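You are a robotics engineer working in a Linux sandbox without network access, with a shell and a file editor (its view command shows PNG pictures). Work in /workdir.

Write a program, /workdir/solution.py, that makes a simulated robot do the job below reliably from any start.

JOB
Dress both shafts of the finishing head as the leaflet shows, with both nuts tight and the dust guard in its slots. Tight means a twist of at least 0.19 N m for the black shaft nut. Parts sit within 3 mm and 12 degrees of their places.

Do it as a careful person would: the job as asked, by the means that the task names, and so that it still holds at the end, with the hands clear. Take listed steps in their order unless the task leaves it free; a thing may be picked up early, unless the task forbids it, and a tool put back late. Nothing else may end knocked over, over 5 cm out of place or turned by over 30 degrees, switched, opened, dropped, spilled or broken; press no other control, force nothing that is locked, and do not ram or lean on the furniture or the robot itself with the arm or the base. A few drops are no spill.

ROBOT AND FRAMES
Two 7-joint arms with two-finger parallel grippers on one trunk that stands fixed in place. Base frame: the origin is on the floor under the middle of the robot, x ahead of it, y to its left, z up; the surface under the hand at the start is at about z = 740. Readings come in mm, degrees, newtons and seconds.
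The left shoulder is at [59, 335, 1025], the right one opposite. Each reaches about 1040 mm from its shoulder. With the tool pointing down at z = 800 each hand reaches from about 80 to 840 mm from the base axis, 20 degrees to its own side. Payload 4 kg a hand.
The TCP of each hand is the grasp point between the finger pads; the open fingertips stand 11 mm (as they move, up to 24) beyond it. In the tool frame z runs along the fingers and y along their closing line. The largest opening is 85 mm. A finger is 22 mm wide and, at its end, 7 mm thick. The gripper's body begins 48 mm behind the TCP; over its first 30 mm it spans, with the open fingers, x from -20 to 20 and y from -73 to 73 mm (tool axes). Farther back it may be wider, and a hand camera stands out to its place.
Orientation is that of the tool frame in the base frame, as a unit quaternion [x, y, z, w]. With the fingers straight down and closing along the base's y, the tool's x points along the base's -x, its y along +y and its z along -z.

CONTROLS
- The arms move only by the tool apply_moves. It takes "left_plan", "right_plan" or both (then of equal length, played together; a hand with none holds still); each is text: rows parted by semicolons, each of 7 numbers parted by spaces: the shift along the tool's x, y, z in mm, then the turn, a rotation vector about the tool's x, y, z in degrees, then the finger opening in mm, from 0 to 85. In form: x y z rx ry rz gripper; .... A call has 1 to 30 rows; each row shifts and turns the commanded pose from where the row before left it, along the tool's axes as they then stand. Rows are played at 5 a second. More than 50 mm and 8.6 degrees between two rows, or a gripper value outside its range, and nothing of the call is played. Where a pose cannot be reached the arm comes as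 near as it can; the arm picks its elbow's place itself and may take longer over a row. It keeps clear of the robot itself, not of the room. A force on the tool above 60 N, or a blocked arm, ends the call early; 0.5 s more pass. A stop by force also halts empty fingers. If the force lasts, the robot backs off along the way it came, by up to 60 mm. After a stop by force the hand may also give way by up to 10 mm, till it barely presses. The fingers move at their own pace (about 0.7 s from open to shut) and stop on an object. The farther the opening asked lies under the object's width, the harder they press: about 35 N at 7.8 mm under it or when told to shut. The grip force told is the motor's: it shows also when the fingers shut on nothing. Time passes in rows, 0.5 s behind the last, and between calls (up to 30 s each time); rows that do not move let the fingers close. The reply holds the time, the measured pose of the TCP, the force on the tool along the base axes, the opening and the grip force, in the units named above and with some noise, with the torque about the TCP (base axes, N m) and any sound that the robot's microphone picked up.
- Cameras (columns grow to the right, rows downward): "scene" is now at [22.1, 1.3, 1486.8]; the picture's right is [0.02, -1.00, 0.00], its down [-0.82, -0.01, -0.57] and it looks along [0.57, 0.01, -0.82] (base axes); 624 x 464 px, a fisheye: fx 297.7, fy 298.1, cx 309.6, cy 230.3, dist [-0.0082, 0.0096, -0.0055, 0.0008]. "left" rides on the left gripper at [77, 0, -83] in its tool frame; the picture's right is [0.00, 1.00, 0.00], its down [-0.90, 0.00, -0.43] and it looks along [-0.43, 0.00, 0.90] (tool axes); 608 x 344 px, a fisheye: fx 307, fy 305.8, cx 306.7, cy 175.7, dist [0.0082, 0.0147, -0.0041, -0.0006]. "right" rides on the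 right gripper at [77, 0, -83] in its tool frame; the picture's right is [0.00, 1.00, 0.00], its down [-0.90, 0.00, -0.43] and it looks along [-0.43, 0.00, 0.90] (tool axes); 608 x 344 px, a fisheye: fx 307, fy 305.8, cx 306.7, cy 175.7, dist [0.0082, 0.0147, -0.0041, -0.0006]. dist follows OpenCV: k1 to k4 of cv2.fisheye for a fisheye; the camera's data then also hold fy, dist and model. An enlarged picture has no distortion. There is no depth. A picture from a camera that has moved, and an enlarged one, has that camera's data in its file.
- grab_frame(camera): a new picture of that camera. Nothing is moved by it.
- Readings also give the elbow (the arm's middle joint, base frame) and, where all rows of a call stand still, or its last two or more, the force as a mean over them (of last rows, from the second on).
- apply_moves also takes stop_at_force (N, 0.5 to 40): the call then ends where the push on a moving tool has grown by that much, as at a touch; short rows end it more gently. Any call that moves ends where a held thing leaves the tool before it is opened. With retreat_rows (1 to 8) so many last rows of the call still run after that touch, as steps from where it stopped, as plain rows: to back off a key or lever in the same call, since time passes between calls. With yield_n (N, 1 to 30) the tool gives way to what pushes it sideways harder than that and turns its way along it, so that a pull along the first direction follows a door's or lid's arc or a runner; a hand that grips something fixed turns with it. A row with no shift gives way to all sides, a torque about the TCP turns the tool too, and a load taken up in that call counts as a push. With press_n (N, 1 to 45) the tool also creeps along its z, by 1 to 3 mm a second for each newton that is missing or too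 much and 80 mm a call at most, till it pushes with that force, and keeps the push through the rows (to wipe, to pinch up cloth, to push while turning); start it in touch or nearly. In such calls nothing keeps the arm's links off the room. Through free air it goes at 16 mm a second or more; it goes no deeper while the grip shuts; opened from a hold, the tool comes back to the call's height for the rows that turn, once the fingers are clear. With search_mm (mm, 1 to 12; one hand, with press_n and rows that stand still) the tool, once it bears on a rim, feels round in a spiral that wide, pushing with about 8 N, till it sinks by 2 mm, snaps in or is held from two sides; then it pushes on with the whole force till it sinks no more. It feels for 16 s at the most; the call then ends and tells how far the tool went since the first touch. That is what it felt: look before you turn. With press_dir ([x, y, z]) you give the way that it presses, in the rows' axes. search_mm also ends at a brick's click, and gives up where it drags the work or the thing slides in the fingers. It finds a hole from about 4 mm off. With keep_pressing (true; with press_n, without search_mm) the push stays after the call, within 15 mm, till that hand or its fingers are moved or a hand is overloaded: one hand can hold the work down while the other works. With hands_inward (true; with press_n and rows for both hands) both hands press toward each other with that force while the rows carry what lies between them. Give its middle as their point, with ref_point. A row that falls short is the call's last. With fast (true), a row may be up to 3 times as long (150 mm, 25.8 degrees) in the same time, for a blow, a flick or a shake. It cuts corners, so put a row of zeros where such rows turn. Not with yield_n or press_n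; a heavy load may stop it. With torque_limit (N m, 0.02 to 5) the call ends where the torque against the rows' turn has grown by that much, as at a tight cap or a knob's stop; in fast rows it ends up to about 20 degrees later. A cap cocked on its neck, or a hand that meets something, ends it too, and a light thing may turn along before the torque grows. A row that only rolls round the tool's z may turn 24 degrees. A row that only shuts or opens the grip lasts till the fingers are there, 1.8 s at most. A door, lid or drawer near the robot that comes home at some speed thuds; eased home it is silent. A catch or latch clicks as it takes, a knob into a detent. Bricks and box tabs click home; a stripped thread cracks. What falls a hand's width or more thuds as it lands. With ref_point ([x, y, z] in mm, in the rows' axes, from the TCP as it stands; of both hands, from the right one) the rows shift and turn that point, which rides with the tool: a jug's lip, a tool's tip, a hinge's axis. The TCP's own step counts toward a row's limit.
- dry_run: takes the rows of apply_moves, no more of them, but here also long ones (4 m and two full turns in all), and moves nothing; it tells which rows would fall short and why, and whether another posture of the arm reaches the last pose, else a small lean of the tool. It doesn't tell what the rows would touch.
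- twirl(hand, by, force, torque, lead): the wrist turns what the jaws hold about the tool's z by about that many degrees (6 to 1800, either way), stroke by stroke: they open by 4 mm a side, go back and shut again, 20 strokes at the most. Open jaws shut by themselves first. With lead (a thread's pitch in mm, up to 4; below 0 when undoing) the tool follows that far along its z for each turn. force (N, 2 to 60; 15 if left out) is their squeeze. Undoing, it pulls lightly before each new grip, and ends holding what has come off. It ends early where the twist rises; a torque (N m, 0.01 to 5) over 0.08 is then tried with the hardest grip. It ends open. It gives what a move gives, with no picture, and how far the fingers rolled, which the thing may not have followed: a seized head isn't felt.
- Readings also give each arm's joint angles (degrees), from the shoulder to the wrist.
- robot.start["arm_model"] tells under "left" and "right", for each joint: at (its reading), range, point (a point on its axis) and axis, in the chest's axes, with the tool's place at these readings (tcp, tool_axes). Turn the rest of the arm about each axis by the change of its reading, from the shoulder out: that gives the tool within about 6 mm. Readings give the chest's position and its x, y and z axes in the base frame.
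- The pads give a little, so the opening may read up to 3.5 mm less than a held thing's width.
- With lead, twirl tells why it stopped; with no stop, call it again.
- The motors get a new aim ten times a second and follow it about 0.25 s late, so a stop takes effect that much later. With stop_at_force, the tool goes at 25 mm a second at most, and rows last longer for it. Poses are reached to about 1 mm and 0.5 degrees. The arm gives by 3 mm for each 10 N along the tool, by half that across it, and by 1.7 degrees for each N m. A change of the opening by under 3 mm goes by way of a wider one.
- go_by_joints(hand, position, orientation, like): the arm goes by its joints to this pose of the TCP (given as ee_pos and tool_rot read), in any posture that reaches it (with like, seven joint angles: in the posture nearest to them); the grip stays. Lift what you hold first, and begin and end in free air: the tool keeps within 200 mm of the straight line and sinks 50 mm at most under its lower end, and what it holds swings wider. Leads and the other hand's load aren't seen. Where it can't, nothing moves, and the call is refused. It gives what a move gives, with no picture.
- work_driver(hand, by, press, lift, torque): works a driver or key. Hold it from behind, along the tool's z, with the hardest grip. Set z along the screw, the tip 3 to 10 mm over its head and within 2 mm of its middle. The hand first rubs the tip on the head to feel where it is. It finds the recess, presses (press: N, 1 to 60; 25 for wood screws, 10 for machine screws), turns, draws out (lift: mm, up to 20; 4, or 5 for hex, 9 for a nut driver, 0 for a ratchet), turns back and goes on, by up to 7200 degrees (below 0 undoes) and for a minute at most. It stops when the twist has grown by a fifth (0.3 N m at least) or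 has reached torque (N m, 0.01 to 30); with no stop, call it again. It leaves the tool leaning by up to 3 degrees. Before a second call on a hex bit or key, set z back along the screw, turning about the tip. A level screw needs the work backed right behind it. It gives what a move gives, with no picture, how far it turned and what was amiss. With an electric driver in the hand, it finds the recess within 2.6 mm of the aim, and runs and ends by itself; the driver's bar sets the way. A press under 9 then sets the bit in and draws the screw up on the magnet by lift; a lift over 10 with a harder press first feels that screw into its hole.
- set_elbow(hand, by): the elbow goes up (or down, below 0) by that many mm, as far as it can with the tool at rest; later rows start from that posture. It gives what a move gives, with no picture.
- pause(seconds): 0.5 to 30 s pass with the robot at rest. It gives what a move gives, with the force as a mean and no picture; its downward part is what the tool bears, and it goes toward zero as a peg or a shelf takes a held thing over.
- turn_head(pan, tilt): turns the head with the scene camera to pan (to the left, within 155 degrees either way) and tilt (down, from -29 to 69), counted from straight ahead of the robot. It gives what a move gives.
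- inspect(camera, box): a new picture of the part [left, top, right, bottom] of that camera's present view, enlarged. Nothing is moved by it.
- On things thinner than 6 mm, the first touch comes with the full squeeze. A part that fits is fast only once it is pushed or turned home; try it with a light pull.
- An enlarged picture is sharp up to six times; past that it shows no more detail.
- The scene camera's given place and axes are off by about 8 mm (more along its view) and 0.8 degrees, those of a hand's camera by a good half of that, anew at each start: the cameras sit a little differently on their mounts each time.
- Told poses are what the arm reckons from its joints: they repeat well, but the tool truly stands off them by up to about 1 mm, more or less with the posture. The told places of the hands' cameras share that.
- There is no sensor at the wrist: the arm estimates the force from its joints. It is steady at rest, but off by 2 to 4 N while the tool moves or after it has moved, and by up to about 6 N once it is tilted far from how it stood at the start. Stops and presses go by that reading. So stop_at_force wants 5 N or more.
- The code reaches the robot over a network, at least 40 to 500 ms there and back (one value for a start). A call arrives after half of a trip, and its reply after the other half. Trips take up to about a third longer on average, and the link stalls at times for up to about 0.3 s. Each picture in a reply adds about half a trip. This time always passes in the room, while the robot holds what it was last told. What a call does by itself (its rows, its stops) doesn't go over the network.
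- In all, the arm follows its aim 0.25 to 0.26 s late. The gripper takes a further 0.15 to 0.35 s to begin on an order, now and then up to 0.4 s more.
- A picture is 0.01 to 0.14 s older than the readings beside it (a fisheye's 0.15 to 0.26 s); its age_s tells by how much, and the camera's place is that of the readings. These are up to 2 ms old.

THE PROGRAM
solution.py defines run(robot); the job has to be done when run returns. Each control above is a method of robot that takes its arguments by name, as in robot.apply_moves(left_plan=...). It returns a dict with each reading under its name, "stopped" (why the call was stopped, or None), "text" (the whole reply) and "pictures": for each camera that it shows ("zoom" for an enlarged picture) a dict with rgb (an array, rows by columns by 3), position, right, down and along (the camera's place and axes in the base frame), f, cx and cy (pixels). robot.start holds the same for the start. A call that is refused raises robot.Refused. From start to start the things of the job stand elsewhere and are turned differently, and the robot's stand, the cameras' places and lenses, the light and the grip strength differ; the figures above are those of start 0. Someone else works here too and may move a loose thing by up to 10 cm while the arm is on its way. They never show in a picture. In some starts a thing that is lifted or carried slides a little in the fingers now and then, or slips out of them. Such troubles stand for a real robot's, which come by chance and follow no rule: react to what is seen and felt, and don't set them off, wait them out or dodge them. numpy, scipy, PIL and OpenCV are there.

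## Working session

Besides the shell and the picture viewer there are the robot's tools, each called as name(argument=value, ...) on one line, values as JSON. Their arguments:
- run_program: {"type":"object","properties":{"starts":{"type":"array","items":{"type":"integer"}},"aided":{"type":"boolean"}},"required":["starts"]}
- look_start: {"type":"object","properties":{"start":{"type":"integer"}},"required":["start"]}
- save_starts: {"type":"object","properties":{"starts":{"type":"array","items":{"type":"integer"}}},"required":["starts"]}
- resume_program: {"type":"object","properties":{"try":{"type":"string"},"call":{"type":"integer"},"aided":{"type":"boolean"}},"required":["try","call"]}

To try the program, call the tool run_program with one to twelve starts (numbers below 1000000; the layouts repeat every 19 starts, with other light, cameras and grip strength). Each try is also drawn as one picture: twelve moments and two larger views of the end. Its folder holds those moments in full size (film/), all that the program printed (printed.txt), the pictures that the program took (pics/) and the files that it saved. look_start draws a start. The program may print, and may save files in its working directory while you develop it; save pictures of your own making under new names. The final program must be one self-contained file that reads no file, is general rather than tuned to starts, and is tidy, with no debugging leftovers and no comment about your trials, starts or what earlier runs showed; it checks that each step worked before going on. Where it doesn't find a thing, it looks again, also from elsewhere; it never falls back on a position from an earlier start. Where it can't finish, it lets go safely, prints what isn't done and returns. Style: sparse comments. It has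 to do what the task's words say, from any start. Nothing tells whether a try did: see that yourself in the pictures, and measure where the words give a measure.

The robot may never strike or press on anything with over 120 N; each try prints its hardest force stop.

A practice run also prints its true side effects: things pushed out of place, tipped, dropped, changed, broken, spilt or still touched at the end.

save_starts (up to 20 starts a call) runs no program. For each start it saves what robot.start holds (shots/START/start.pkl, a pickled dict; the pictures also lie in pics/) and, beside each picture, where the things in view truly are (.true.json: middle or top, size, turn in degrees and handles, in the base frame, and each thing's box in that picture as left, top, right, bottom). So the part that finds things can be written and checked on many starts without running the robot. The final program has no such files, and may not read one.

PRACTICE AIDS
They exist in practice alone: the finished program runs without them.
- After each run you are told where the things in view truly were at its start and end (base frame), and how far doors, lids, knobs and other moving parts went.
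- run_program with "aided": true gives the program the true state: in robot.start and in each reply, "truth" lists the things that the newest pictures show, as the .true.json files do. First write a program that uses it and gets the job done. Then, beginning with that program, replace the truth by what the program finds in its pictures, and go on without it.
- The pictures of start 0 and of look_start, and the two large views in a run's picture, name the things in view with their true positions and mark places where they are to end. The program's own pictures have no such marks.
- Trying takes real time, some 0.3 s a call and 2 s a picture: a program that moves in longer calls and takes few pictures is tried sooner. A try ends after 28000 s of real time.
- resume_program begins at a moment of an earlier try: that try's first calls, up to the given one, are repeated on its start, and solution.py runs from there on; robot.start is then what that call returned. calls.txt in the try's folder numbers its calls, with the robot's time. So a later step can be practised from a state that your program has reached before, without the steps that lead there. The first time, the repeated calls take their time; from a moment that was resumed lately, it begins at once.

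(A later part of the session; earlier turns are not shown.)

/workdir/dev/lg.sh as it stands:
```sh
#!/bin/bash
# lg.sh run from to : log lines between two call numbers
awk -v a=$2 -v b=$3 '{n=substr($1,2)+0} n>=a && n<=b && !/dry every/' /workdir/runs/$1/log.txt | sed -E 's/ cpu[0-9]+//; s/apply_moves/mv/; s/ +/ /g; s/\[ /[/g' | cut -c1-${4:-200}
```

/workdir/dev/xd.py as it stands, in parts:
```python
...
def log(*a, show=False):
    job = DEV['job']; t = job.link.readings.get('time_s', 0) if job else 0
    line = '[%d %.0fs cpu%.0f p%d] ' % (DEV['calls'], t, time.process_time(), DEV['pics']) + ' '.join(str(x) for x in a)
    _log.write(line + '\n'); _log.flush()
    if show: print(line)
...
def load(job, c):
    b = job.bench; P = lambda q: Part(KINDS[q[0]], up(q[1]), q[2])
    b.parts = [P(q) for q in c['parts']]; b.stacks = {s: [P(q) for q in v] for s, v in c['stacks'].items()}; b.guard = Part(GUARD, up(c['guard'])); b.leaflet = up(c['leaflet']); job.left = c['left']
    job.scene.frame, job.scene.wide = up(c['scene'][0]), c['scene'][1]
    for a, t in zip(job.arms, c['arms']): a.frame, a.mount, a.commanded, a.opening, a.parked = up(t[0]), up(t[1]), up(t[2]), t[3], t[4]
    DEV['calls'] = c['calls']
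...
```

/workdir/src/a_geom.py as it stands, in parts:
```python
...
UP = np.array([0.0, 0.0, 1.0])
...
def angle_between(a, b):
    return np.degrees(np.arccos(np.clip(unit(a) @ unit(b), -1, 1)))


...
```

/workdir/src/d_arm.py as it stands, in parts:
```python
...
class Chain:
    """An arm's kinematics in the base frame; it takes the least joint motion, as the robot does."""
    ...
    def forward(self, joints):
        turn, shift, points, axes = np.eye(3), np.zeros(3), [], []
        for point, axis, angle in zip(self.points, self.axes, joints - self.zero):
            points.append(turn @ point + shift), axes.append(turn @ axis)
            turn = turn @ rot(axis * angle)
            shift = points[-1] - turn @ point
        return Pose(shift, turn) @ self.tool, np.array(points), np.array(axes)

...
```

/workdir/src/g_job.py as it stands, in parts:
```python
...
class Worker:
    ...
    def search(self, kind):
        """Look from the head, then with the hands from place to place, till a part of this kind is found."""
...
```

```bash
cd /workdir; dev/lg.sh 025_start15 440 462 300 ; echo ...; dev/lg.sh 025_start15 600 640 300 | cut -c1-300
```

```text
[440 843s p72] mv r [-12.3 302.2 88.9] F [-1.2 2.6 0.7] w 54.0 23.0 j [25 62 -39 68 -3 37 68] 
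[442 847s p72] mv r [-1.5 63.8 227. ] F [-1.9 1.8 2.6] w 54.0 23.0 j [4 21 -36 113 -19 13 43] 
[444 848s p73] held brass edge burnisher 0.86 [-1.6 -1.3 -0.1] [-0.4 0.1 -0.1]
[445 850s p73] mv r [-0.4 64.9 213.5] F [-1.7 1.6 1.5] w 54.0 22.0 j [4 23 -36 114 -19 11 44] 
[446 852s p73] mv r {'stop_at_force': 8} [-0.3 65.1 182.4] F [-1.1 0.2 1.2] w 54.0 22.6 j [5 27 -37 117 -18 5 44] stopped in row 9 (right hand): the force on the tool changed by as much as 
[447 856s p73] mv r {'press_n': 7, 'press_dir': [-0.6478, 0.0017, 0.7618], 'search_mm': 2.5} [-0.8 64.8 159.8] F [-1.4 0.4 2.9] w 54.0 22.8 j [4 30 -38 119 -17 -1 45] stopped in row 2 (right hand): it sank and bears again, or is held from two the right tool went since the first touch: [-0.4, -0.7, -
[448 858s p73] mv r [-0.8 64.8 159.7] F [-1.3 0.5 2.2] w 64.0 0.1 j [4 30 -38 119 -17 -1 45] 
[449 860s p73] mv r [-0.6 64.5 227.9] F [-1. 1.8 1.3] w 64.0 0.0 j [3 21 -38 114 -18 12 42] 
[451 863s p73] mv r [-98.4 64.5 164.9] F [-0.8 1.1 1.8] w 85.2 0.0 j [88 36 6 122 -98 -57 26] 
[453 865s p74] seat brass edge burnisher 0.84 [-0.4 -0.1 -1.4] 0.2
[453 865s p74] ===== the green felt wheel on the right shaft
[453 865s p74] plan green felt wheel right ('left', '', np.float64(1.1), 'lean 40', array([-105.5, -179.9, 14. ]), array([0. , -68. , 136.5]))
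[455 868s p74] mv r [-97.7 64.3 320.9] F [-1.6 0.8 0.9] w 85.2 0.1 j [86 16 3 112 -111 -66 57] 
[456 876s p74] go_by_joints r [-32.7 -690.4 328. ] F [-0.5 2.2 2. ] w 85.2 0.0 j [-47 14 0 89 -2 52 3] 
[458 882s p74] mv l [-83.8 -181.7 121.6] F [0.2 1.9 0. ] w 85.2 0.0 j [46 57 -36 54 31 77 -60] 
[459 883s p74] TROUBLE the left arm did not arrive: None
[459 883s p74] plan green felt wheel right ('left', '', np.float64(1.1), 'lean 40', array([-105.5, -179.9, 14. ]), array([0. , -68. , 136.5]))
[461 885s p74] mv l [-83.8 -183.5 131.1] F [-0.8 1.4 -0.8] w 85.2 0.1 j [46 56 -36 54 30 77 -60] 
...
[600 1286s p93] twirl l {'by': 720, 'torque': 0.32, 'lead': np.float64(1.5)} [0. 68. 192.] F [-0.5 1. 0.9] w 52.4 0.1 j [38 30 5 84 -3 66 -57] the twist at the wrist rose to the torque asked for fingers rolled: 1.0 strokes: 2
[601 1288s p93] mv l [0. 68. 192.] F [-0.4 1.1 0.4] w 53.2 0.0 j [38 30 5 84 -3 66 -57] 
[602 1288s p94] seat black shaft nut 0.77 [0.3 0.6 0.7] 0.8
[603 1289s p94] mv l [-0.1 68.1 230.7] F [0.6 0.7 1.1] w 53.2 0.1 j [39 28 5 80 -2 72 -57] 
[603 1289s p94] ===== the black shaft nut on the right shaft
[603 1289s p94] plan black shaft nut right ('right', '', np.float64(4.9), 'lean 0', array([-170.5, 24.4, 0. ]), array([0. , -68. , 181.3]))
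[605 1291s p94] mv l [0.2 68.4 320.1] F [0.6 1.8 0.7] w 53.2 0.1 j [38 26 5 67 -2 87 -58] 
[606 1296s p94] go_by_joints l [-36.2 750.6 328.8] F [0.8 1.1 1.2] w 53.2 0.1 j [-45 14 3 89 -2 52 4] 
[608 1301s p94] mv r [-149.6 20.3 118.1] F [-0.9 1.5 1.9] w 85.2 0.0 j [25 32 -38 107 25 50 -81] 
[612 1308s p95] mv r [-170.7 19.2 61.3] F [-0.7 1.7 0.8] w 85.2 0.1 j [21 42 -48 113 44 46 -40] 
[614 1309s p96] examined black shaft nut right [-166.6 23.4 -6. ] tilt 41.8 yaw -4 0.63
[614 1309s p96] plan black shaft nut right ('right', '', np.float64(4.8), 'lean 0', array([-172. , 23.4, -0. ]), array([0. , -68. , 181.3]))
[616 1313s p96] mv r [-171.5 18.8 319.9] F [-1.5 0.6 2.7] w 45.2 0.1 j [8 23 -67 86 22 84 -21] 
[617 1322s p96] go_by_joints r [-185. 22.3 319.6] F [-0.9 0.9 2. ] w 45.2 0.0 j [86 6 -2 110 -134 -70 70] 
[618 1325s p96] mv r [-184.9 21. 78.4] F [-1.8 1.8 2.1] w 45.2 0.0 j [92 35 6 130 -106 -40 21] 
[620 1327s p96] mv r [-184.9 22.2 44.4] F [-1.4 0.6 1.4] w 45.2 0.1 j [93 41 7 130 -100 -38 12] 
[621 1330s p96] mv r {'stop_at_force': 9} [-185.5 23.6 14.7] F [-1.9 1. 2.1] w 45.2 0.0 j [93 46 8 130 -94 -36 4] 
[622 1331s p96] mv r [-185.6 23.6 14.8] F [-2. 1.4 2.2] w 34.8 23.0 j [93 46 8 130 -94 -36 4] 
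[623 1333s p96] mv r [-185.2 22.5 44.1] F [-0.9 0.4 -0.6] w 34.8 23.8 j [93 41 8 130 -100 -37 12] 
[624 1334s p96] mv r [-185.7 22.6 79.1] F [-0.8 0.1 0.3] w 34.8 23.7 j [92 35 6 130 -107 -40 22] 
[626 1338s p96] mv r [-185.3 22.6 320.4] F [-1. 0. 0.4] w 34.8 23.8 j [85 6 -2 110 -135 -70 71] 
[627 1338s p96] TROUBLE go_by_joints was refused: it found no way there; nothing moved
[628 1338s p96] TROUBLE go_by_joints was refused: it found no way there; nothing moved
[629 1338s p96] TROUBLE go_by_joints was refused: it found no way there; nothing moved
[630 1338s p96] TROUBLE go_by_joints was refused: it found no way there; nothing moved
[631 1338s p96] TROUBLE go_by_joints was refused: it found no way there; nothing moved
[632 1338s p96] TROUBLE go_by_joints was refused: it found no way there; nothing moved
[633 1338s p96] TROUBLE go_by_joints was refused: it found no way there; nothing moved
[634 1338s p96] TROUBLE go_by_joints was refused: it found no way there; nothing moved
[635 1338s p96] TROUBLE go_by_joints was refused: it found no way there; nothing moved
[636 1338s p96] TROUBLE go_by_joints was refused: it found no way there; nothing moved
[638 1342s p96] mv r [-147.3 -155.7 321.4] F [-1. 2.5 1. ] w 34.8 23.3 j [80 -15 9 125 -137 -69 79] 
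[639 1342s p96] TROUBLE go_by_joints was refused: it found no way there; nothing moved
[640 1342s p96] TROUBLE go_by_joints was refused: it found no way there; nothing moved
```

```bash
cd /workdir; cat > dev/hops.py <<'E'
import re,glob,numpy as np
for f in sorted(glob.glob('runs/0*/log.txt')):
    last={}; ref=0; hand=None
    for l in open(f):
        m=re.search(r'(apply_moves|go_by_joints|twirl) ([lr]) .*?\[([^\]]*)\] F .* w ([\d.]+) ([\d.]+) j \[([^\]]*)\]',l)
        if 'go_by_joints was refused' in l:
            ref+=1; refline=l[:12]; continue
        if not m: continue
        j=np.array(m.group(6).split(),float); h=m.group(2); load=float(m.group(5))>5
        p=re.findall(r'\[([^\]]*)\] F',l)[0].split('[')[-1]
        if ref:
            if ref and h in last: print(f[5:-8],refline,'REFUSED x%d'%ref,h,'load' if last[h][1] else '    ',last[h][0].astype(int),last[h][2], '-> then', m.group(1), j.astype(int))
            ref=0
        elif m.group(1)=='go_by_joints' and h in last and (load or last[h][0][5]*j[5]<0 and abs(last[h][0][4]-j[4])>120):
            print(f[5:-8],l[:12],'ok',h,'load' if load else '    ',last[h][0].astype(int),j.astype(int))
        last[h]=(j,load,p)
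E
python3 dev/hops.py | grep -v "025_start5 .3[0-9][0-9].*REF\|025_start15 .\(6[4-9]\|7\).*REF" | cut -c1-190 | grep "load\|REF"; python3 dev/hops.py | grep -v "load\|REF" | tail -20
```

```text
018_start7 [38 56s cpu2 REFUSED x1 l      [  1  17 -48 114 -83 -18  85] -47.2  -2.2 320.9 -> then go_by_joints [-46  14   2  89  -2  53   4]
021_start0 [113 227s cp ok r load [  15   53   72   37  125  -95 -175] [ 14  53   7  33  36  87 -20]
021_start0 [344 682s cp ok r load [ 11  60 -29  19  68 100 -22] [-47  14   0  89   0  52   2]
021_start3 [93 157s cpu REFUSED x2 r load [ 29  31 -20  87 -54  35  85] -88.7 275.6 320.2 -> then apply_moves [ 22  26 -22  95 -59  30  89]
021_start3 [97 158s cpu REFUSED x2 r load [ 22  26 -22  95 -59  30  89] -68.5 220.5 319.8 -> then apply_moves [ 17  23 -23 101 -63  28  92]
021_start3 [103 160s cp REFUSED x4 r load [ 17  23 -23 101 -63  28  92] -53.6 180.5 319.5 -> then apply_moves [ 13  21 -24 104 -65  32  97]
021_start3 [107 161s cp REFUSED x2 r load [ 13  21 -24 104 -65  32  97] -70.5 158.3 319.4 -> then apply_moves [ 10  20 -25 106 -65  36 100]
021_start3 [113 163s cp REFUSED x4 r load [ 10  20 -25 106 -65  36 100] -82.7 140.2 319.4 -> then apply_moves [  8  19 -25 107 -65  39 102]
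021_start3 [117 164s cp REFUSED x2 r load [  8  19 -25 107 -65  39 102] -92.5 127.6 319.6 -> then apply_moves [  6  18 -25 108 -64  41 104]
024_start0 [352 644s cp ok r load [-6 35  0 48  0 96  1] [-15  36  -5 124  63 -78 -16]
024_start3 [95 155s cpu REFUSED x2 r load [ 27  32 -23  86 -51  34  84] -88.  274.7 320.1 -> then go_by_joints [ 22  11  -9 116 -89  14 102]
024_start3 [344 577s cp ok r load [ 64  26  71  98  15  57 -75] [ 31  13  -3 100 -20  30  30]
024_start30 [218 381s cp ok r load [-44  30 -68  96  39  35 -15] [29 19 -1 91  0 30  0]
025_start15 [126 225s cp REFUSED x8 r load [ 29  20 -33 107  89  14 -86] -20.3 201.7 320.3 -> then go_by_joints [-48  14  -1  89  -1  52   2]
025_start15 [128 234s cp REFUSED x1 r load [-48  14  -1  89  -1  52   2]  -32.6 -690.2  327.8 -> then go_by_joints [-10  14  -6 111 -62  66 116]
025_start15 [331 631s cp ok l load [ 52  53  -6  34 -22  59  42] [ 22  15  -9 110 -75  31 100]
025_start15 [636 1338s c REFUSED x10 r load [  85    6   -2  110 -135  -70   71] -185.3   22.6  320.4 -> then apply_moves [  80  -15    9  125 -137  -69   79]
025_start5 [134 244s cp ok r load [ -26   49 -105  106   44   51    5] [ 22   7  -4 108 -37  36  59]
016_start2 [276 514s cp ok r      [   4   27   77   94  138  -60 -143] [-48  15  -2  92   0  48   2]
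018_start7 [66 108s cpu ok r      [  47   29   -3   70 -149  -71  104] [-46  14   1  89  -2  52   3]
024_start0 [342 618s cp ok r      [  15   36   51   69  131  -65 -133] [-6 35  0 48  0 96  0]
024_start0 [473 862s cp ok r      [   4    9  -42   98 -156  -62  129] [-49  14  -2  89  -1  52   2]
024_start3 [42 69s cpu5 ok l      [  32   34  -44   72 -127  -81   91] [-45  14   3  89  -3  52   4]
024_start3 [173 300s cp ok l      [  20   48  -37   33 -153 -103  150] [-48  14  -1  89  -1  52   3]
024_start3 [464 773s cp ok l      [  7   5 -12 104 149 -68 -89] [-48  14  -2  89   0  52   2]
024_start30 [161 288s cp ok l      [-40  31 -49 102 130 -43 -76] [-48  14  -1  89  -1  52   2]
024_start30 [408 736s cp ok r      [  18   44   41   43  143  -88 -142] [-49  14  -2  89  -1  52   2]
025_start12 [556 1143s c ok r      [  -2   50  -75   45 -128 -108   71] [ 36  29   3  62  -2  88 -57]
025_start15 [42 82s cpu7 ok l      [  45   24  -24   81 -140  -73   94] [-46  14   2  89  -2  52   4]
025_start15 [617 1322s c ok r      [  8  23 -67  86  22  84 -21] [  86    6   -2  110 -134  -70   70]
025_start4 [345 572s cp ok r      [ -16   39  -22   65  153  -52 -116] [ 21  54   1  22  14  77 -30]
025_start4 [582 970s cp ok l      [-17  52 -22  66 121 -79 -68] [-47  14   0  89  -1  52   3]
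025_start5 [115 206s cp ok l      [  52    5   24  104  147  -60 -105] [-48  14  -2  89   0  52   2]
025_start5 [283 522s cp ok r      [-69   7 -45  98  -5  66  41] [   8    6   -1  109 -135  -65   81]
```

```bash
cd /workdir; cat src/f_plan.py
```

```text
# ---------------------------------------------------------------- planning

TRAVEL_Z, HOP_Z = 260, 320
HOVER = 22
HEADINGS = range(0, 360, 10)
LEANS = {40: 0, 55: 0.3, 20: 0.8, 70: 0.8, 0: 1.2, 90: 2}       # with what each costs
SPARE = 10                          # how much wider than a part the fingers open
FLIP = rot([180, 0, 0])


@dataclass
class Load:
    kind: Kind
    held: Pose                      # the part in the tool's frame

    def points(self):
        return np.c_[self.held.out(self.kind.hull), np.zeros(len(self.kind.hull))]


@dataclass
class Plan:
    cost: float
    arm: Arm
    part: Part
    load: Load
    approach: list                  # tool poses from well above down to the grip
    goal: Pose                      # where the part is let go
    relay: bool                     # only set down, for a better grip


def grip_pose(kind, lean):
    """The tool in the frame of an upright part; a leaning hand lets the shaft pass beside its palm."""
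    axes = attitude(0, lean)
    ahead = -PAD_HALF * max(0, 1 - lean / 30) + 8 * max(0, lean - 60) / 30
    low = 4 if kind is NUT else max(kind.grip_floor + 1, kind.height - 22)
    return Pose([ahead, 0, low] - axes @ [-PAD_HALF, 0, finger_tip(2 * kind.grip_radius)], axes)


def shaft(side, z):
    return Pose([0, SIDES[side] * SHAFT_Y, z])


def tip(side):
    return SQUARE_TOP[side] + STUD


def lifted(pose, z):
    return pose.shifted(UP * max(0, z - pose.p[2]))


def cheapest_first(candidates, extra):
    """Yield (cost, item) in order of a first cost plus what extra(item) adds, working out few of those."""
    known = []
    for bound, item in sorted((c for c in candidates if c[0] < np.inf), key=lambda c: c[0]) + [(np.inf, None)]:
        known.sort(key=lambda c: -c[0])
        while known and known[-1][0] <= bound:
            yield known.pop()
        if item is not None and (cost := bound + extra(item)) < np.inf:
            known.append((cost, item))


class Planner:
    def __init__(self, bench):
        self.bench = bench

    def clear(self, ways, shape, skip):
        """Whether straight legs keep wide of everything; an upright leg may pass closer."""
        for a, b in zip(ways, ways[1:]):
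            room = self.bench.clearance([a, *between(a, [b], 20, 6)], shape, skip, 16)
            upright = np.hypot(*(a.p - b.p)[:2]) < 1 and a.gap(b)[1] < 1
            if room.min() < (min(room[0], room[-1], 3) - 0.5 if upright else 14):
                return False
        return True

    def exits(self, arm, pose, level, shape, skip):
        """Clear ways from a pose up to a level, each as a list of waypoints."""
        high = lifted(pose, level)
        inward = unit((arm.shoulder - pose.p) * [1, 1, 0])
        inward *= np.sign(np.linalg.norm(high.out(WRIST) - arm.shoulder) - 500)
        ways = [[high]] + [[pose.shifted(first * UP), high.shifted(aside * inward + 20 * UP)]
                           for first, aside in ((40, 80), (40, 160), (100, 120), (10, 160))]
        return (way for way in ways if arm.strain(way[-1]) < np.inf and self.clear([pose, *way], shape, skip))

    def route(self, arm, goals, shape, skip=None):
        """Straight legs from where the arm is to the first goal, leaving it able to pass the others; or None."""
        def options(pose):
            return [[], [pose.shifted(60 * UP)], *islice(self.exits(arm, pose, TRAVEL_Z, shape, skip), 2)]

        start, entries = arm.aim, options(goals[0])
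        routes = [[start, *first, *last[::-1], goals[0]] for first in options(start) for last in entries]
        routes.sort(key=lambda ways: sum(a.gap(b)[0] + 2 * a.gap(b)[1] + 40 for a, b in zip(ways, ways[1:])))
        for ways in islice((ways for ways in routes if self.clear(ways, shape, skip)), 4):
            if arm.follow(arm.joints, start, ways[1:] + goals[1:]) is not None:
                return ways[1:]
        return None

    def descents(self, arm, goals, shape, skip=None):
        """Postures high over the first goal from which the arm gets through them all, each with the legs down."""
        for way in self.exits(arm, goals[0], HOP_Z, shape, skip):
            for posture in arm.chain.postures(arm.frame @ way[-1], arm.joints):
                if arm.follow(posture, way[-1], way[-2::-1] + goals) is not None:
                    yield posture, way[::-1] + goals[:1]

    def sights(self, arm, target, radius, distance, slants, taken=(), skip=None):
        """Tool poses from which the camera sees target at a slant in this range, unlike the views taken."""
        lens, candidates = arm.lens @ arm.mount, []
        heading = bearing(arm.aim.axes[:, 1]) + 90
        for turn, lean, pitch, farther in grid(range(-180, 180, 20), range(0, 76, 15), [-8, 0, 12], [0, 60]):
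            axes = attitude(heading + turn, lean)
            pose = Pose(target - axes @ lens.out(rot([pitch, 0, 0]) @ [0, 0, distance + farther]), axes)
            ray = pose.out(lens.p) - target
            if all(angle_between(ray, view.camera.p - target) > 22 for view in taken):
                slant = angle_between(ray, UP)
                cost = abs(slant - np.clip(slant, *slants)) / 4 + abs(pitch) / 30 + farther / 40
                candidates.append((cost + arm.strain(pose) + arm.aim.gap(pose)[1] / 90, pose))

        def crowding(pose):
            if self.bench.clearance([pose], arm.shape(), cap=16)[0] < 15:
                return np.inf
            shares = np.linspace(0, 1, 12)[:, None]
            ray = np.c_[target + shares * (pose.out(lens.p) - target), radius * (1 - shares)]
            ray = ray[ray[:, 2] - ray[:, 3] > target[2]]
            return max(0, -self.bench.clearance([Pose()], ray, skip, cap=1)[0]) / 3

        return (pose for _, pose in cheapest_first(candidates, crowding))

    def approach(self, pick):
        """From well above down to a grip, with the part staying midway between the fingers."""
        y = pick.axes[:, 1]
        back = unit(UP - y * y[2])
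        return [pick.shifted(30 * back + 35 * UP), pick.shifted(30 * back), pick]

    def picks(self, arm, part, lean):
        """Each grip on a part at this lean: (first cost, (heading, load, approach))."""
        kind, found = part.kind, []
        faces = [part.pose] + [part.pose @ Pose(kind.height * UP, FLIP)] * kind.reversible
        for face in faces:
            for heading in HEADINGS:
                grip = spin(heading) @ grip_pose(kind, lean)
                pick = face @ grip
                if face.z[2] < -0.4 or abs(pick.axes[2, 1]) > 0.6 or pick.axes[2, 0] < -0.6:
                    continue
                approach = self.approach(pick)
                cost = max(arm.strain(pick), arm.strain(approach[0])) + 3 * abs(pick.axes[2, 1])
                cost += sum(2 * max(0, 1 - pick.gap(failed)[1] / 45) for failed in part.failed)
                found.append((cost + LEANS[lean], (heading, Load(kind, grip.inv()), approach)))
        return found

    def crowding(self, part, approach):
        width = 2 * part.kind.grip_radius
        poses = [approach[-1], *between(approach[-1], approach[-2::-1], 11, 9)]
        room = self.bench.clearance(poses, hand_points(min(85, width + SPARE)), part, 8)
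        shut = self.bench.clearance(poses[:1], finger_points(width), part, 8)[0]
        return np.inf if min(room.min(), shut) < 0.2 else (8 - room[1:].min()) / 3

    def depth(self, load, side, turn):
        """How low the hand can take a part on a shaft."""
        if load.kind is NUT:
            return self.bench.seat(side) + THREAD - 1
        levels = np.r_[np.arange(tip(side) + HOVER, self.bench.seat(side) + 4, -9), self.bench.seat(side) + 1.5]
        poses = [shaft(side, z) @ spin(turn) @ load.held.inv() for z in levels]
        room = self.bench.clearance(poses, hand_points(min(85, 2 * load.kind.grip_radius + SPARE)), cap=3)
        return levels[max(0, np.argmax(np.r_[room, 0] < 1) - 1)]

    def on_shaft(self, arm, load, side, turns):
        """Poses to let a part go at on a shaft: (cost, pose), the best first."""
        seat, depths = self.bench.seat(side), {}

        def drop(turn):
            depths[turn] = self.depth(load, side, turn)
            return (depths[turn] - seat) / 20 if depths[turn] < min(seat + 60, tip(side) - 5) else np.inf

        candidates = [(max(arm.strain(shaft(side, z) @ spin(turn) @ load.held.inv())
                           for z in (seat, tip(side) + HOVER)), turn) for turn in turns]
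        return ((cost, shaft(side, depths[turn]) @ spin(turn)) for cost, turn in cheapest_first(candidates, drop))

    def on_board(self, arm, load, side, skip=None):
        """Poses to set a part down at, on a free patch of the board near its shaft."""
        kind = load.kind
        spots = grid(range(-120, 101, 20), range(-300, 301, 20), [0])
        spots = spots[(abs(spots[:, :2] - [-10, 0]) < np.array([135, 345]) - kind.radius).all(1)]
        ring = np.c_[circle(kind.radius - 3, 24, 12)[:, :3], np.zeros(12)]
        ring = np.vstack([ring, ring - [0, 0, 18, 0]])
        room = self.bench.clearance([Pose(spot) for spot in spots], ring[:12], skip, 24)
        room[self.bench.clearance([Pose(spot) for spot in spots], ring[12:], skip, 6) < 5.9] = 0
        costs = (24 - room) / 4 + np.linalg.norm(spots - shaft(side, 0).p, axis=1) / 150
        poses = [(costs[k], Pose(spots[k] + UP) @ spin(turn))
                 for k in np.argsort(costs)[:25] if room[k] > 8 for turn in range(0, 360, 30)]
        candidates = [(cost + arm.strain(pose @ load.held.inv()), pose) for cost, pose in poses]

        def crowding(pose):
            poses = [pose.shifted(z * UP) @ load.held.inv() for z in (0, 8, 20, 40)]
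            room = self.bench.clearance(poses, hand_points(min(85, 2 * kind.grip_radius + SPARE)), skip, 8)
            return np.inf if room.min() < 0.2 else (8 - room[1:].min()) / 3

        return cheapest_first(candidates, crowding)

    def plans(self, arms, parts, side, relay):
        """Ways to take one of these parts to a shaft, or to the board, the best first."""
        goals = {}

        def goal(arm, part, lean, heading, load):
            """The best end for a grip, shared between grips that differ by the part's symmetry."""
            period = 10 if part.kind.bore or relay else 90
            key = arm, lean, heading % period
            if key not in goals:
                plain = Load(part.kind, (spin(heading % period) @ grip_pose(part.kind, lean)).inv())
                ends = (self.on_board(arm, plain, side, part) if relay else
                        self.on_shaft(arm, plain, side, range(0, 360, period)))
                cost, pose = next(ends, (np.inf, Pose()))
                goals[key] = cost, pose @ plain.held.inv()
            return goals[key][0], goals[key][1] @ load.held

        def extra(item):
            arm, part, lean, heading, load, approach = item
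            cost = goal(arm, part, lean, heading, load)[0]
            return cost + self.crowding(part, approach) if cost < np.inf else cost

        leans = [0] if parts[0].kind is NUT and not relay else LEANS
        candidates = [(cost + len(part.failed) + (part.credit < 0.3), (arm, part, lean, *pick))
                      for arm in arms for part in parts for lean in leans for cost, pick in self.picks(arm, part, lean)]
        for cost, (arm, part, lean, heading, load, approach) in cheapest_first(candidates, extra):
            yield Plan(cost, arm, part, load, approach, goal(arm, part, lean, heading, load)[1], relay)

    def workable(self, plan, side):
        """Whether the arm has a posture for each end of a plan."""
        hand = hand_points(min(85, 2 * plan.part.kind.grip_radius + SPARE))
        end = plan.goal @ plan.load.held.inv()
        hover = end.shifted(UP * (50 if plan.relay else tip(side) + HOVER - plan.goal.p[2]))
        return (any(self.descents(plan.arm, plan.approach, hand)) and
                any(self.descents(plan.arm, [hover, end], np.vstack([hand, plan.load.points()]), plan.part)))

    def plan(self, arms, parts, side):
        """The best workable plan; by way of the board where no grip serves at both ends."""
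        for relay in (False, True):
            for plan in islice(self.plans(arms, parts, side, relay), 25):
                if self.workable(plan, side):
                    return plan
        return None

    def hooks(self, arms, part, point):
        """Ways to set a fingertip's corner at a point by a part: (cost, (arm, opening, pose)), the best first."""
        hands, candidates = {opening: hand_points(opening) for opening in (0, 70)}, []
        for heading, lean, roll, opening in grid(HEADINGS, [20, 30, 42, 55], range(-90, 91, 30), list(hands)):
            axes = attitude(heading, lean) @ rot([0, 0, roll])
            across = np.array([-1, 1]) * (opening / 2 + 7.5)
            ends = grid([-PAD_HALF, PAD_HALF], across, [finger_tip(opening)]) @ axes.T
            lowest = ends[ends[:, 2] < ends[:, 2].min() + 1]
            if np.ptp(lowest, axis=0).max() < 16:
                pose = Pose(point - lowest.mean(0), axes)
                candidates += [(max(arm.strain(pose.shifted(60 * UP)), arm.strain(pose)) + abs(lean - 42) / 25
                                + (len(lowest) > 1) + opening / 70, (arm, opening, pose)) for arm in arms]

        def crowding(item):
            _, opening, pose = item
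            room = self.bench.clearance([pose.shifted(z * UP) for z in range(0, 61, 15)], hands[opening], part, 8).min()
            return (8 - room) / 2 if room > 1 else np.inf

        return cheapest_first(candidates, crowding)

    def pulls(self, arms, part, side):
        """Shifts that slide a part to where it can be gripped: (cost, shift), the best first."""
        start, middle = part.pose, part.middle
        floor = floor_height(start.out(part.kind.hull)).min()
        ring = np.c_[circle(part.kind.radius - 4, 0, 12)[:, :3], np.zeros(12)]

        def worth(pull):
            path = [Pose([*(middle + share * pull)[:2], floor + 6]) for share in np.linspace(0.3, 1, 6)]
            end = path[-1].p
            near_edge = box_distance(end[:2], TABLE[0][:2], TABLE[1][:2]) > -40
            rolls = part.on_edge and abs(unit(pull) @ start.z) < 0.95
            if near_edge or rolls or self.bench.clearance(path, ring, part, 3).min() < 0:
                return np.inf
            part.pose = Pose([*end[:2], floor_height(end[None])[0]])
            plan = next(self.plans(arms, [part], side, True), None)
            part.pose = start
            return plan.cost / 2 if plan else np.inf

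        return cheapest_first([(length / 30, spin(turn).out([length, 0, 0]))
                               for length in (40, 70, 110) for turn in range(0, 360, 20)], worth)

    def drag(self, arms, part, side):
        """How to pull a part into the open by its hole, or to lay it flat: arm, opening, pose and shift; or None."""
        kind, hooks = part.kind, []
        for _, pull in islice(self.pulls(arms, part, side), 10):
            if part.on_edge:
                point = part.middle + (kind.radius - 5) * UP - (kind.height / 2 + 14) * unit(pull)
            else:
                point = part.middle + kind.height / 2 * part.pose.z * np.sign(part.pose.z[2]) - 3 * UP
            if part.on_edge or not hooks:
                hooks = [hook for _, hook in islice(self.hooks(arms, part, point), 40)]
            for arm, opening, pose in hooks:
                hand, way = hand_points(opening), [pose.shifted(60 * UP), pose, pose.shifted(pull)]
                room = self.bench.clearance(between(pose, [way[-1], way[0].shifted(pull)], 12, 9), hand, part, 8)
                if room.min() > 1 and arm.strain(way[-1]) < np.inf and any(self.descents(arm, way, hand)):
                    return arm, opening, pose, pull
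        return None

    def guard_plans(self, arms):
        """Grips on the guard's top edge: (cost, (arm, load, the tool's way through to the slots)), the best first."""
        guard, candidates = self.bench.guard, []
        for arm in arms:
            for lean, along, tilt in grid(range(-20, 71, 10), range(-85, 86, 17), [0, 3]):
                axes = attitude(90 * -arm.sign, lean)
                ends = grid([-PAD_HALF, PAD_HALF], [0], [finger_tip(0)]) @ axes.T
                grip = Pose([0, along, GUARD.height - 22 - ends[:, 2].min()], axes)
                start = Pose(guard.pose.p, rot([0, -tilt, 0]))
                way = [start.shifted(40 * start.z), start, start.shifted(20 * start.z), lifted(SLOTS, SLOT_Z + 10), SLOTS]
                way = [pose @ grip for pose in way]
                cost = max(map(arm.strain, way)) + abs(along) / 20 + abs(lean) / 40 + tilt / 2
                candidates.append((cost, (arm, Load(GUARD, grip.inv()), way)))

        def crowding(item):
            _, load, way = item
            poses = between(way[0], [*way[1:], way[-1].shifted(40 * UP)], 12, 9)
            room = self.bench.clearance(poses, hand_points(2 * GUARD.grip_radius + SPARE), guard, 8).min()
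            body = body_points(2 * GUARD.grip_radius)
            room = min(room, (GUARD.distance(load.held.into(body[:, :3])) - body[:, 3]).min())
            return (8 - room) / 3 if room > 0.5 else np.inf

        return cheapest_first(candidates, crowding)
```

```bash
cd /workdir; cat dev/lib.py | head -30; cat > dev/t30.py <<'E'
import sys; sys.path.insert(0,'dev')
from lib import *
import pickle
st=pickle.load(open('shots/5/start.pkl','rb'))
ch={h[0]:Chain(st,h) for h in ('left','right')}
print(ch['r'].limits)
P=[-47,14,0,89,-2,52,3]
cases=[('okL','r',[15,53,72,37,125,-95,-175],[14,53,7,33,36,87,-20]),('okL','r',[11,60,-29,19,68,100,-22],P),('okL','r',[-6,35,0,48,0,96,1],[-15,36,-5,124,63,-78,-16]),
('okL','r',[27,32,-23,86,-51,34,84],[22,11,-9,116,-89,14,102]),('okL','r',[64,26,71,98,15,57,-75],[31,13,-3,100,-20,30,30]),('okL','r',[-44,30,-68,96,39,35,-15],[29,19,-1,91,0,30,0]),
('okL','r',[29,20,-33,107,89,14,-86],P),('okL','r',P,[-10,14,-6,111,-62,66,116]),('okL','l',[52,53,-6,34,-22,59,42],[22,15,-9,110,-75,31,100]),('okL','r',[-26,49,-105,106,44,51,5],[22,7,-4,108,-37,36,59]),
('REF','r',[29,31,-20,87,-54,35,85],P),('REF','r',[17,23,-23,101,-63,28,92],P),('REF','r',[6,18,-25,108,-64,41,104],P),
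('REF','r',[11,6,2,109,-136,-64,81],P),('REF','r',[-21,7,19,100,-175,-46,165],P),('REF','r',[85,6,-2,110,-135,-70,71],P),('REF','r',[80,-15,9,125,-137,-69,79],P),('REF-','l',[1,17,-48,114,-83,-18,85],P),
('ok','r',[86,16,3,112,-111,-66,57],P),('ok','r',[47,29,-3,70,-149,-71,104],P),('ok','r',[4,9,-42,98,-156,-62,129],P),('ok','r',[-69,7,-45,98,-5,66,41],[8,6,-1,109,-135,-65,81]),('ok','r',[8,23,-67,86,22,84,-21],[86,6,-2,110,-134,-70,70])]
for t,h,a,b in cases:
    a,b=np.array(a,float),np.array(b,float)
    ps=[ch[h].forward(a+s*(b-a))[0] for s in np.linspace(0,1,41)]
    A,B=ps[0].p,ps[-1].p; d=B-A
    dev=max(np.linalg.norm(p.p-A-np.clip((p.p-A)@d/max(d@d,1e-6),0,1)*d) for p in ps)
    sink=min(A[2],B[2])-min(p.p[2] for p in ps)
    tl=[angle_between(p.z,-UP) for p in ps]
    up0=ps[0].axes.T@UP
    tip=[angle_between(p.axes@up0,UP) for p in ps]
    print(t,h,'dev %.0f sink %.0f lean %.0f..%.0f max %.0f  load tip end %.0f max %.0f'%(dev,sink,tl[0],tl[-1],max(tl),tip[-1],max(tip)))
E
python3 dev/t30.py
```

```text
import glob,pickle,time,sys
from PIL import Image
for _f in sorted(glob.glob('/workdir/src/[a-z]_*.py')): exec(compile(open(_f).read(),_f,'exec'))
np.set_printoptions(precision=2,suppress=True,linewidth=160)
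def overlay(v,outline,pose,col=(255,0,255),im=None):
    im=v.rgb.copy() if im is None else im
    for u in v.trace(outline,pose)[1]: cv2.circle(im,tuple(np.round(u*8).astype(int)),9,col,-1,cv2.LINE_AA,3)
    return im
def sheet(ims,cols,size,out='/tmp/a.png'):
    ims=[cv2.resize(i,(size,int(size*i.shape[0]/i.shape[1])),interpolation=cv2.INTER_AREA) for i in ims]
    h=max(i.shape[0] for i in ims); c=np.zeros((h*((len(ims)+cols-1)//cols),cols*size,3),np.uint8)
    for k,i in enumerate(ims): c[k//cols*h:k//cols*h+i.shape[0],k%cols*size:(k%cols+1)*size]=i
    Image.fromarray(c).save(out)
def label(im,t):
    cv2.putText(im,t,(5,28),0,0.9,(0,0,0),4); cv2.putText(im,t,(5,28),0,0.9,(255,255,0),2); return im
def unpack(t):
    v=View(t[0],Pose(t[1],t[2]),Pose(t[3],t[4])); v.open=t[5]; return v
def dataset(s):
    D=pickle.load(open(sorted(glob.glob('/workdir/runs/*_start%d/survey.pkl'%s))[-1],'rb'))
    for k in('wide','leaf'): D[k]=unpack(D[k])
    for k in('scene','left','right','left_cal','right_cal'): D[k]=[unpack(t) for t in D[k]]
    return D
KINDS={k.name:k for k in KIT}
def registered(s):
    D=dataset(s); h=Pose(*pickle.load(open('/workdir/dev/scene_reg.pkl','rb'))[s])
    for v in D['scene']+[D['leaf'],D['wide']]: v.told=h.inv()@v.told
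    st=pickle.load(open('/workdir/shots/%d/start.pkl'%s,'rb'))
    D['parts']=[(KINDS[t['name']],np.array(t['centre'])-D['frame'],t.get('tilt',0),t) for t in D['truth'] if t['name'] in KINDS]
    return D
def getview(f):
[[-175.  175.]
 [-126.  126.]
 [-175.  175.]
 [   2.  145.]
 [-175.  175.]
 [-117.  117.]
 [-175.  175.]]
okL r dev 380 sink 0 lean 14..42 max 99  load tip end 37 max 85
okL r dev 77 sink 0 lean 42..25 max 42  load tip end 36 max 36
okL r dev 218 sink 68 lean 1..90 max 90  load tip end 89 max 89
okL r dev 17 sink 0 lean 55..55 max 56  load tip end 1 max 1
okL r dev 89 sink 73 lean 41..40 max 41  load tip end 1 max 18
okL r dev 44 sink 40 lean 40..40 max 40  load tip end 1 max 5
okL r dev 231 sink 2 lean 54..25 max 54  load tip end 29 max 29
okL r dev 83 sink 42 lean 25..56 max 56  load tip end 31 max 31
okL l dev 36 sink 0 lean 43..55 max 56  load tip end 12 max 13
okL r dev 123 sink 119 lean 39..40 max 40  load tip end 1 max 21
REF r dev 232 sink 13 lean 55..25 max 55  load tip end 30 max 30
REF r dev 189 sink 7 lean 54..25 max 54  load tip end 29 max 29
REF r dev 165 sink 20 lean 54..25 max 54  load tip end 29 max 30
REF r dev 290 sink 0 lean 40..25 max 74  load tip end 15 max 40
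REF r dev 248 sink 0 lean 28..25 max 75  load tip end 3 max 47
REF r dev 419 sink 0 lean 41..25 max 74  load tip end 16 max 40
REF r dev 377 sink 0 lean 38..25 max 77  load tip end 13 max 43
REF- l dev 196 sink 0 lean 55..25 max 60  load tip end 30 max 30
ok r dev 349 sink 0 lean 60..25 max 71  load tip end 35 max 35
ok r dev 405 sink 0 lean 30..25 max 82  load tip end 5 max 54
ok r dev 369 sink 0 lean 21..25 max 76  load tip end 4 max 57
ok r dev 285 sink 0 lean 15..40 max 71  load tip end 26 max 57
ok r dev 371 sink 2 lean 1..42 max 70  load tip end 41 max 70
```

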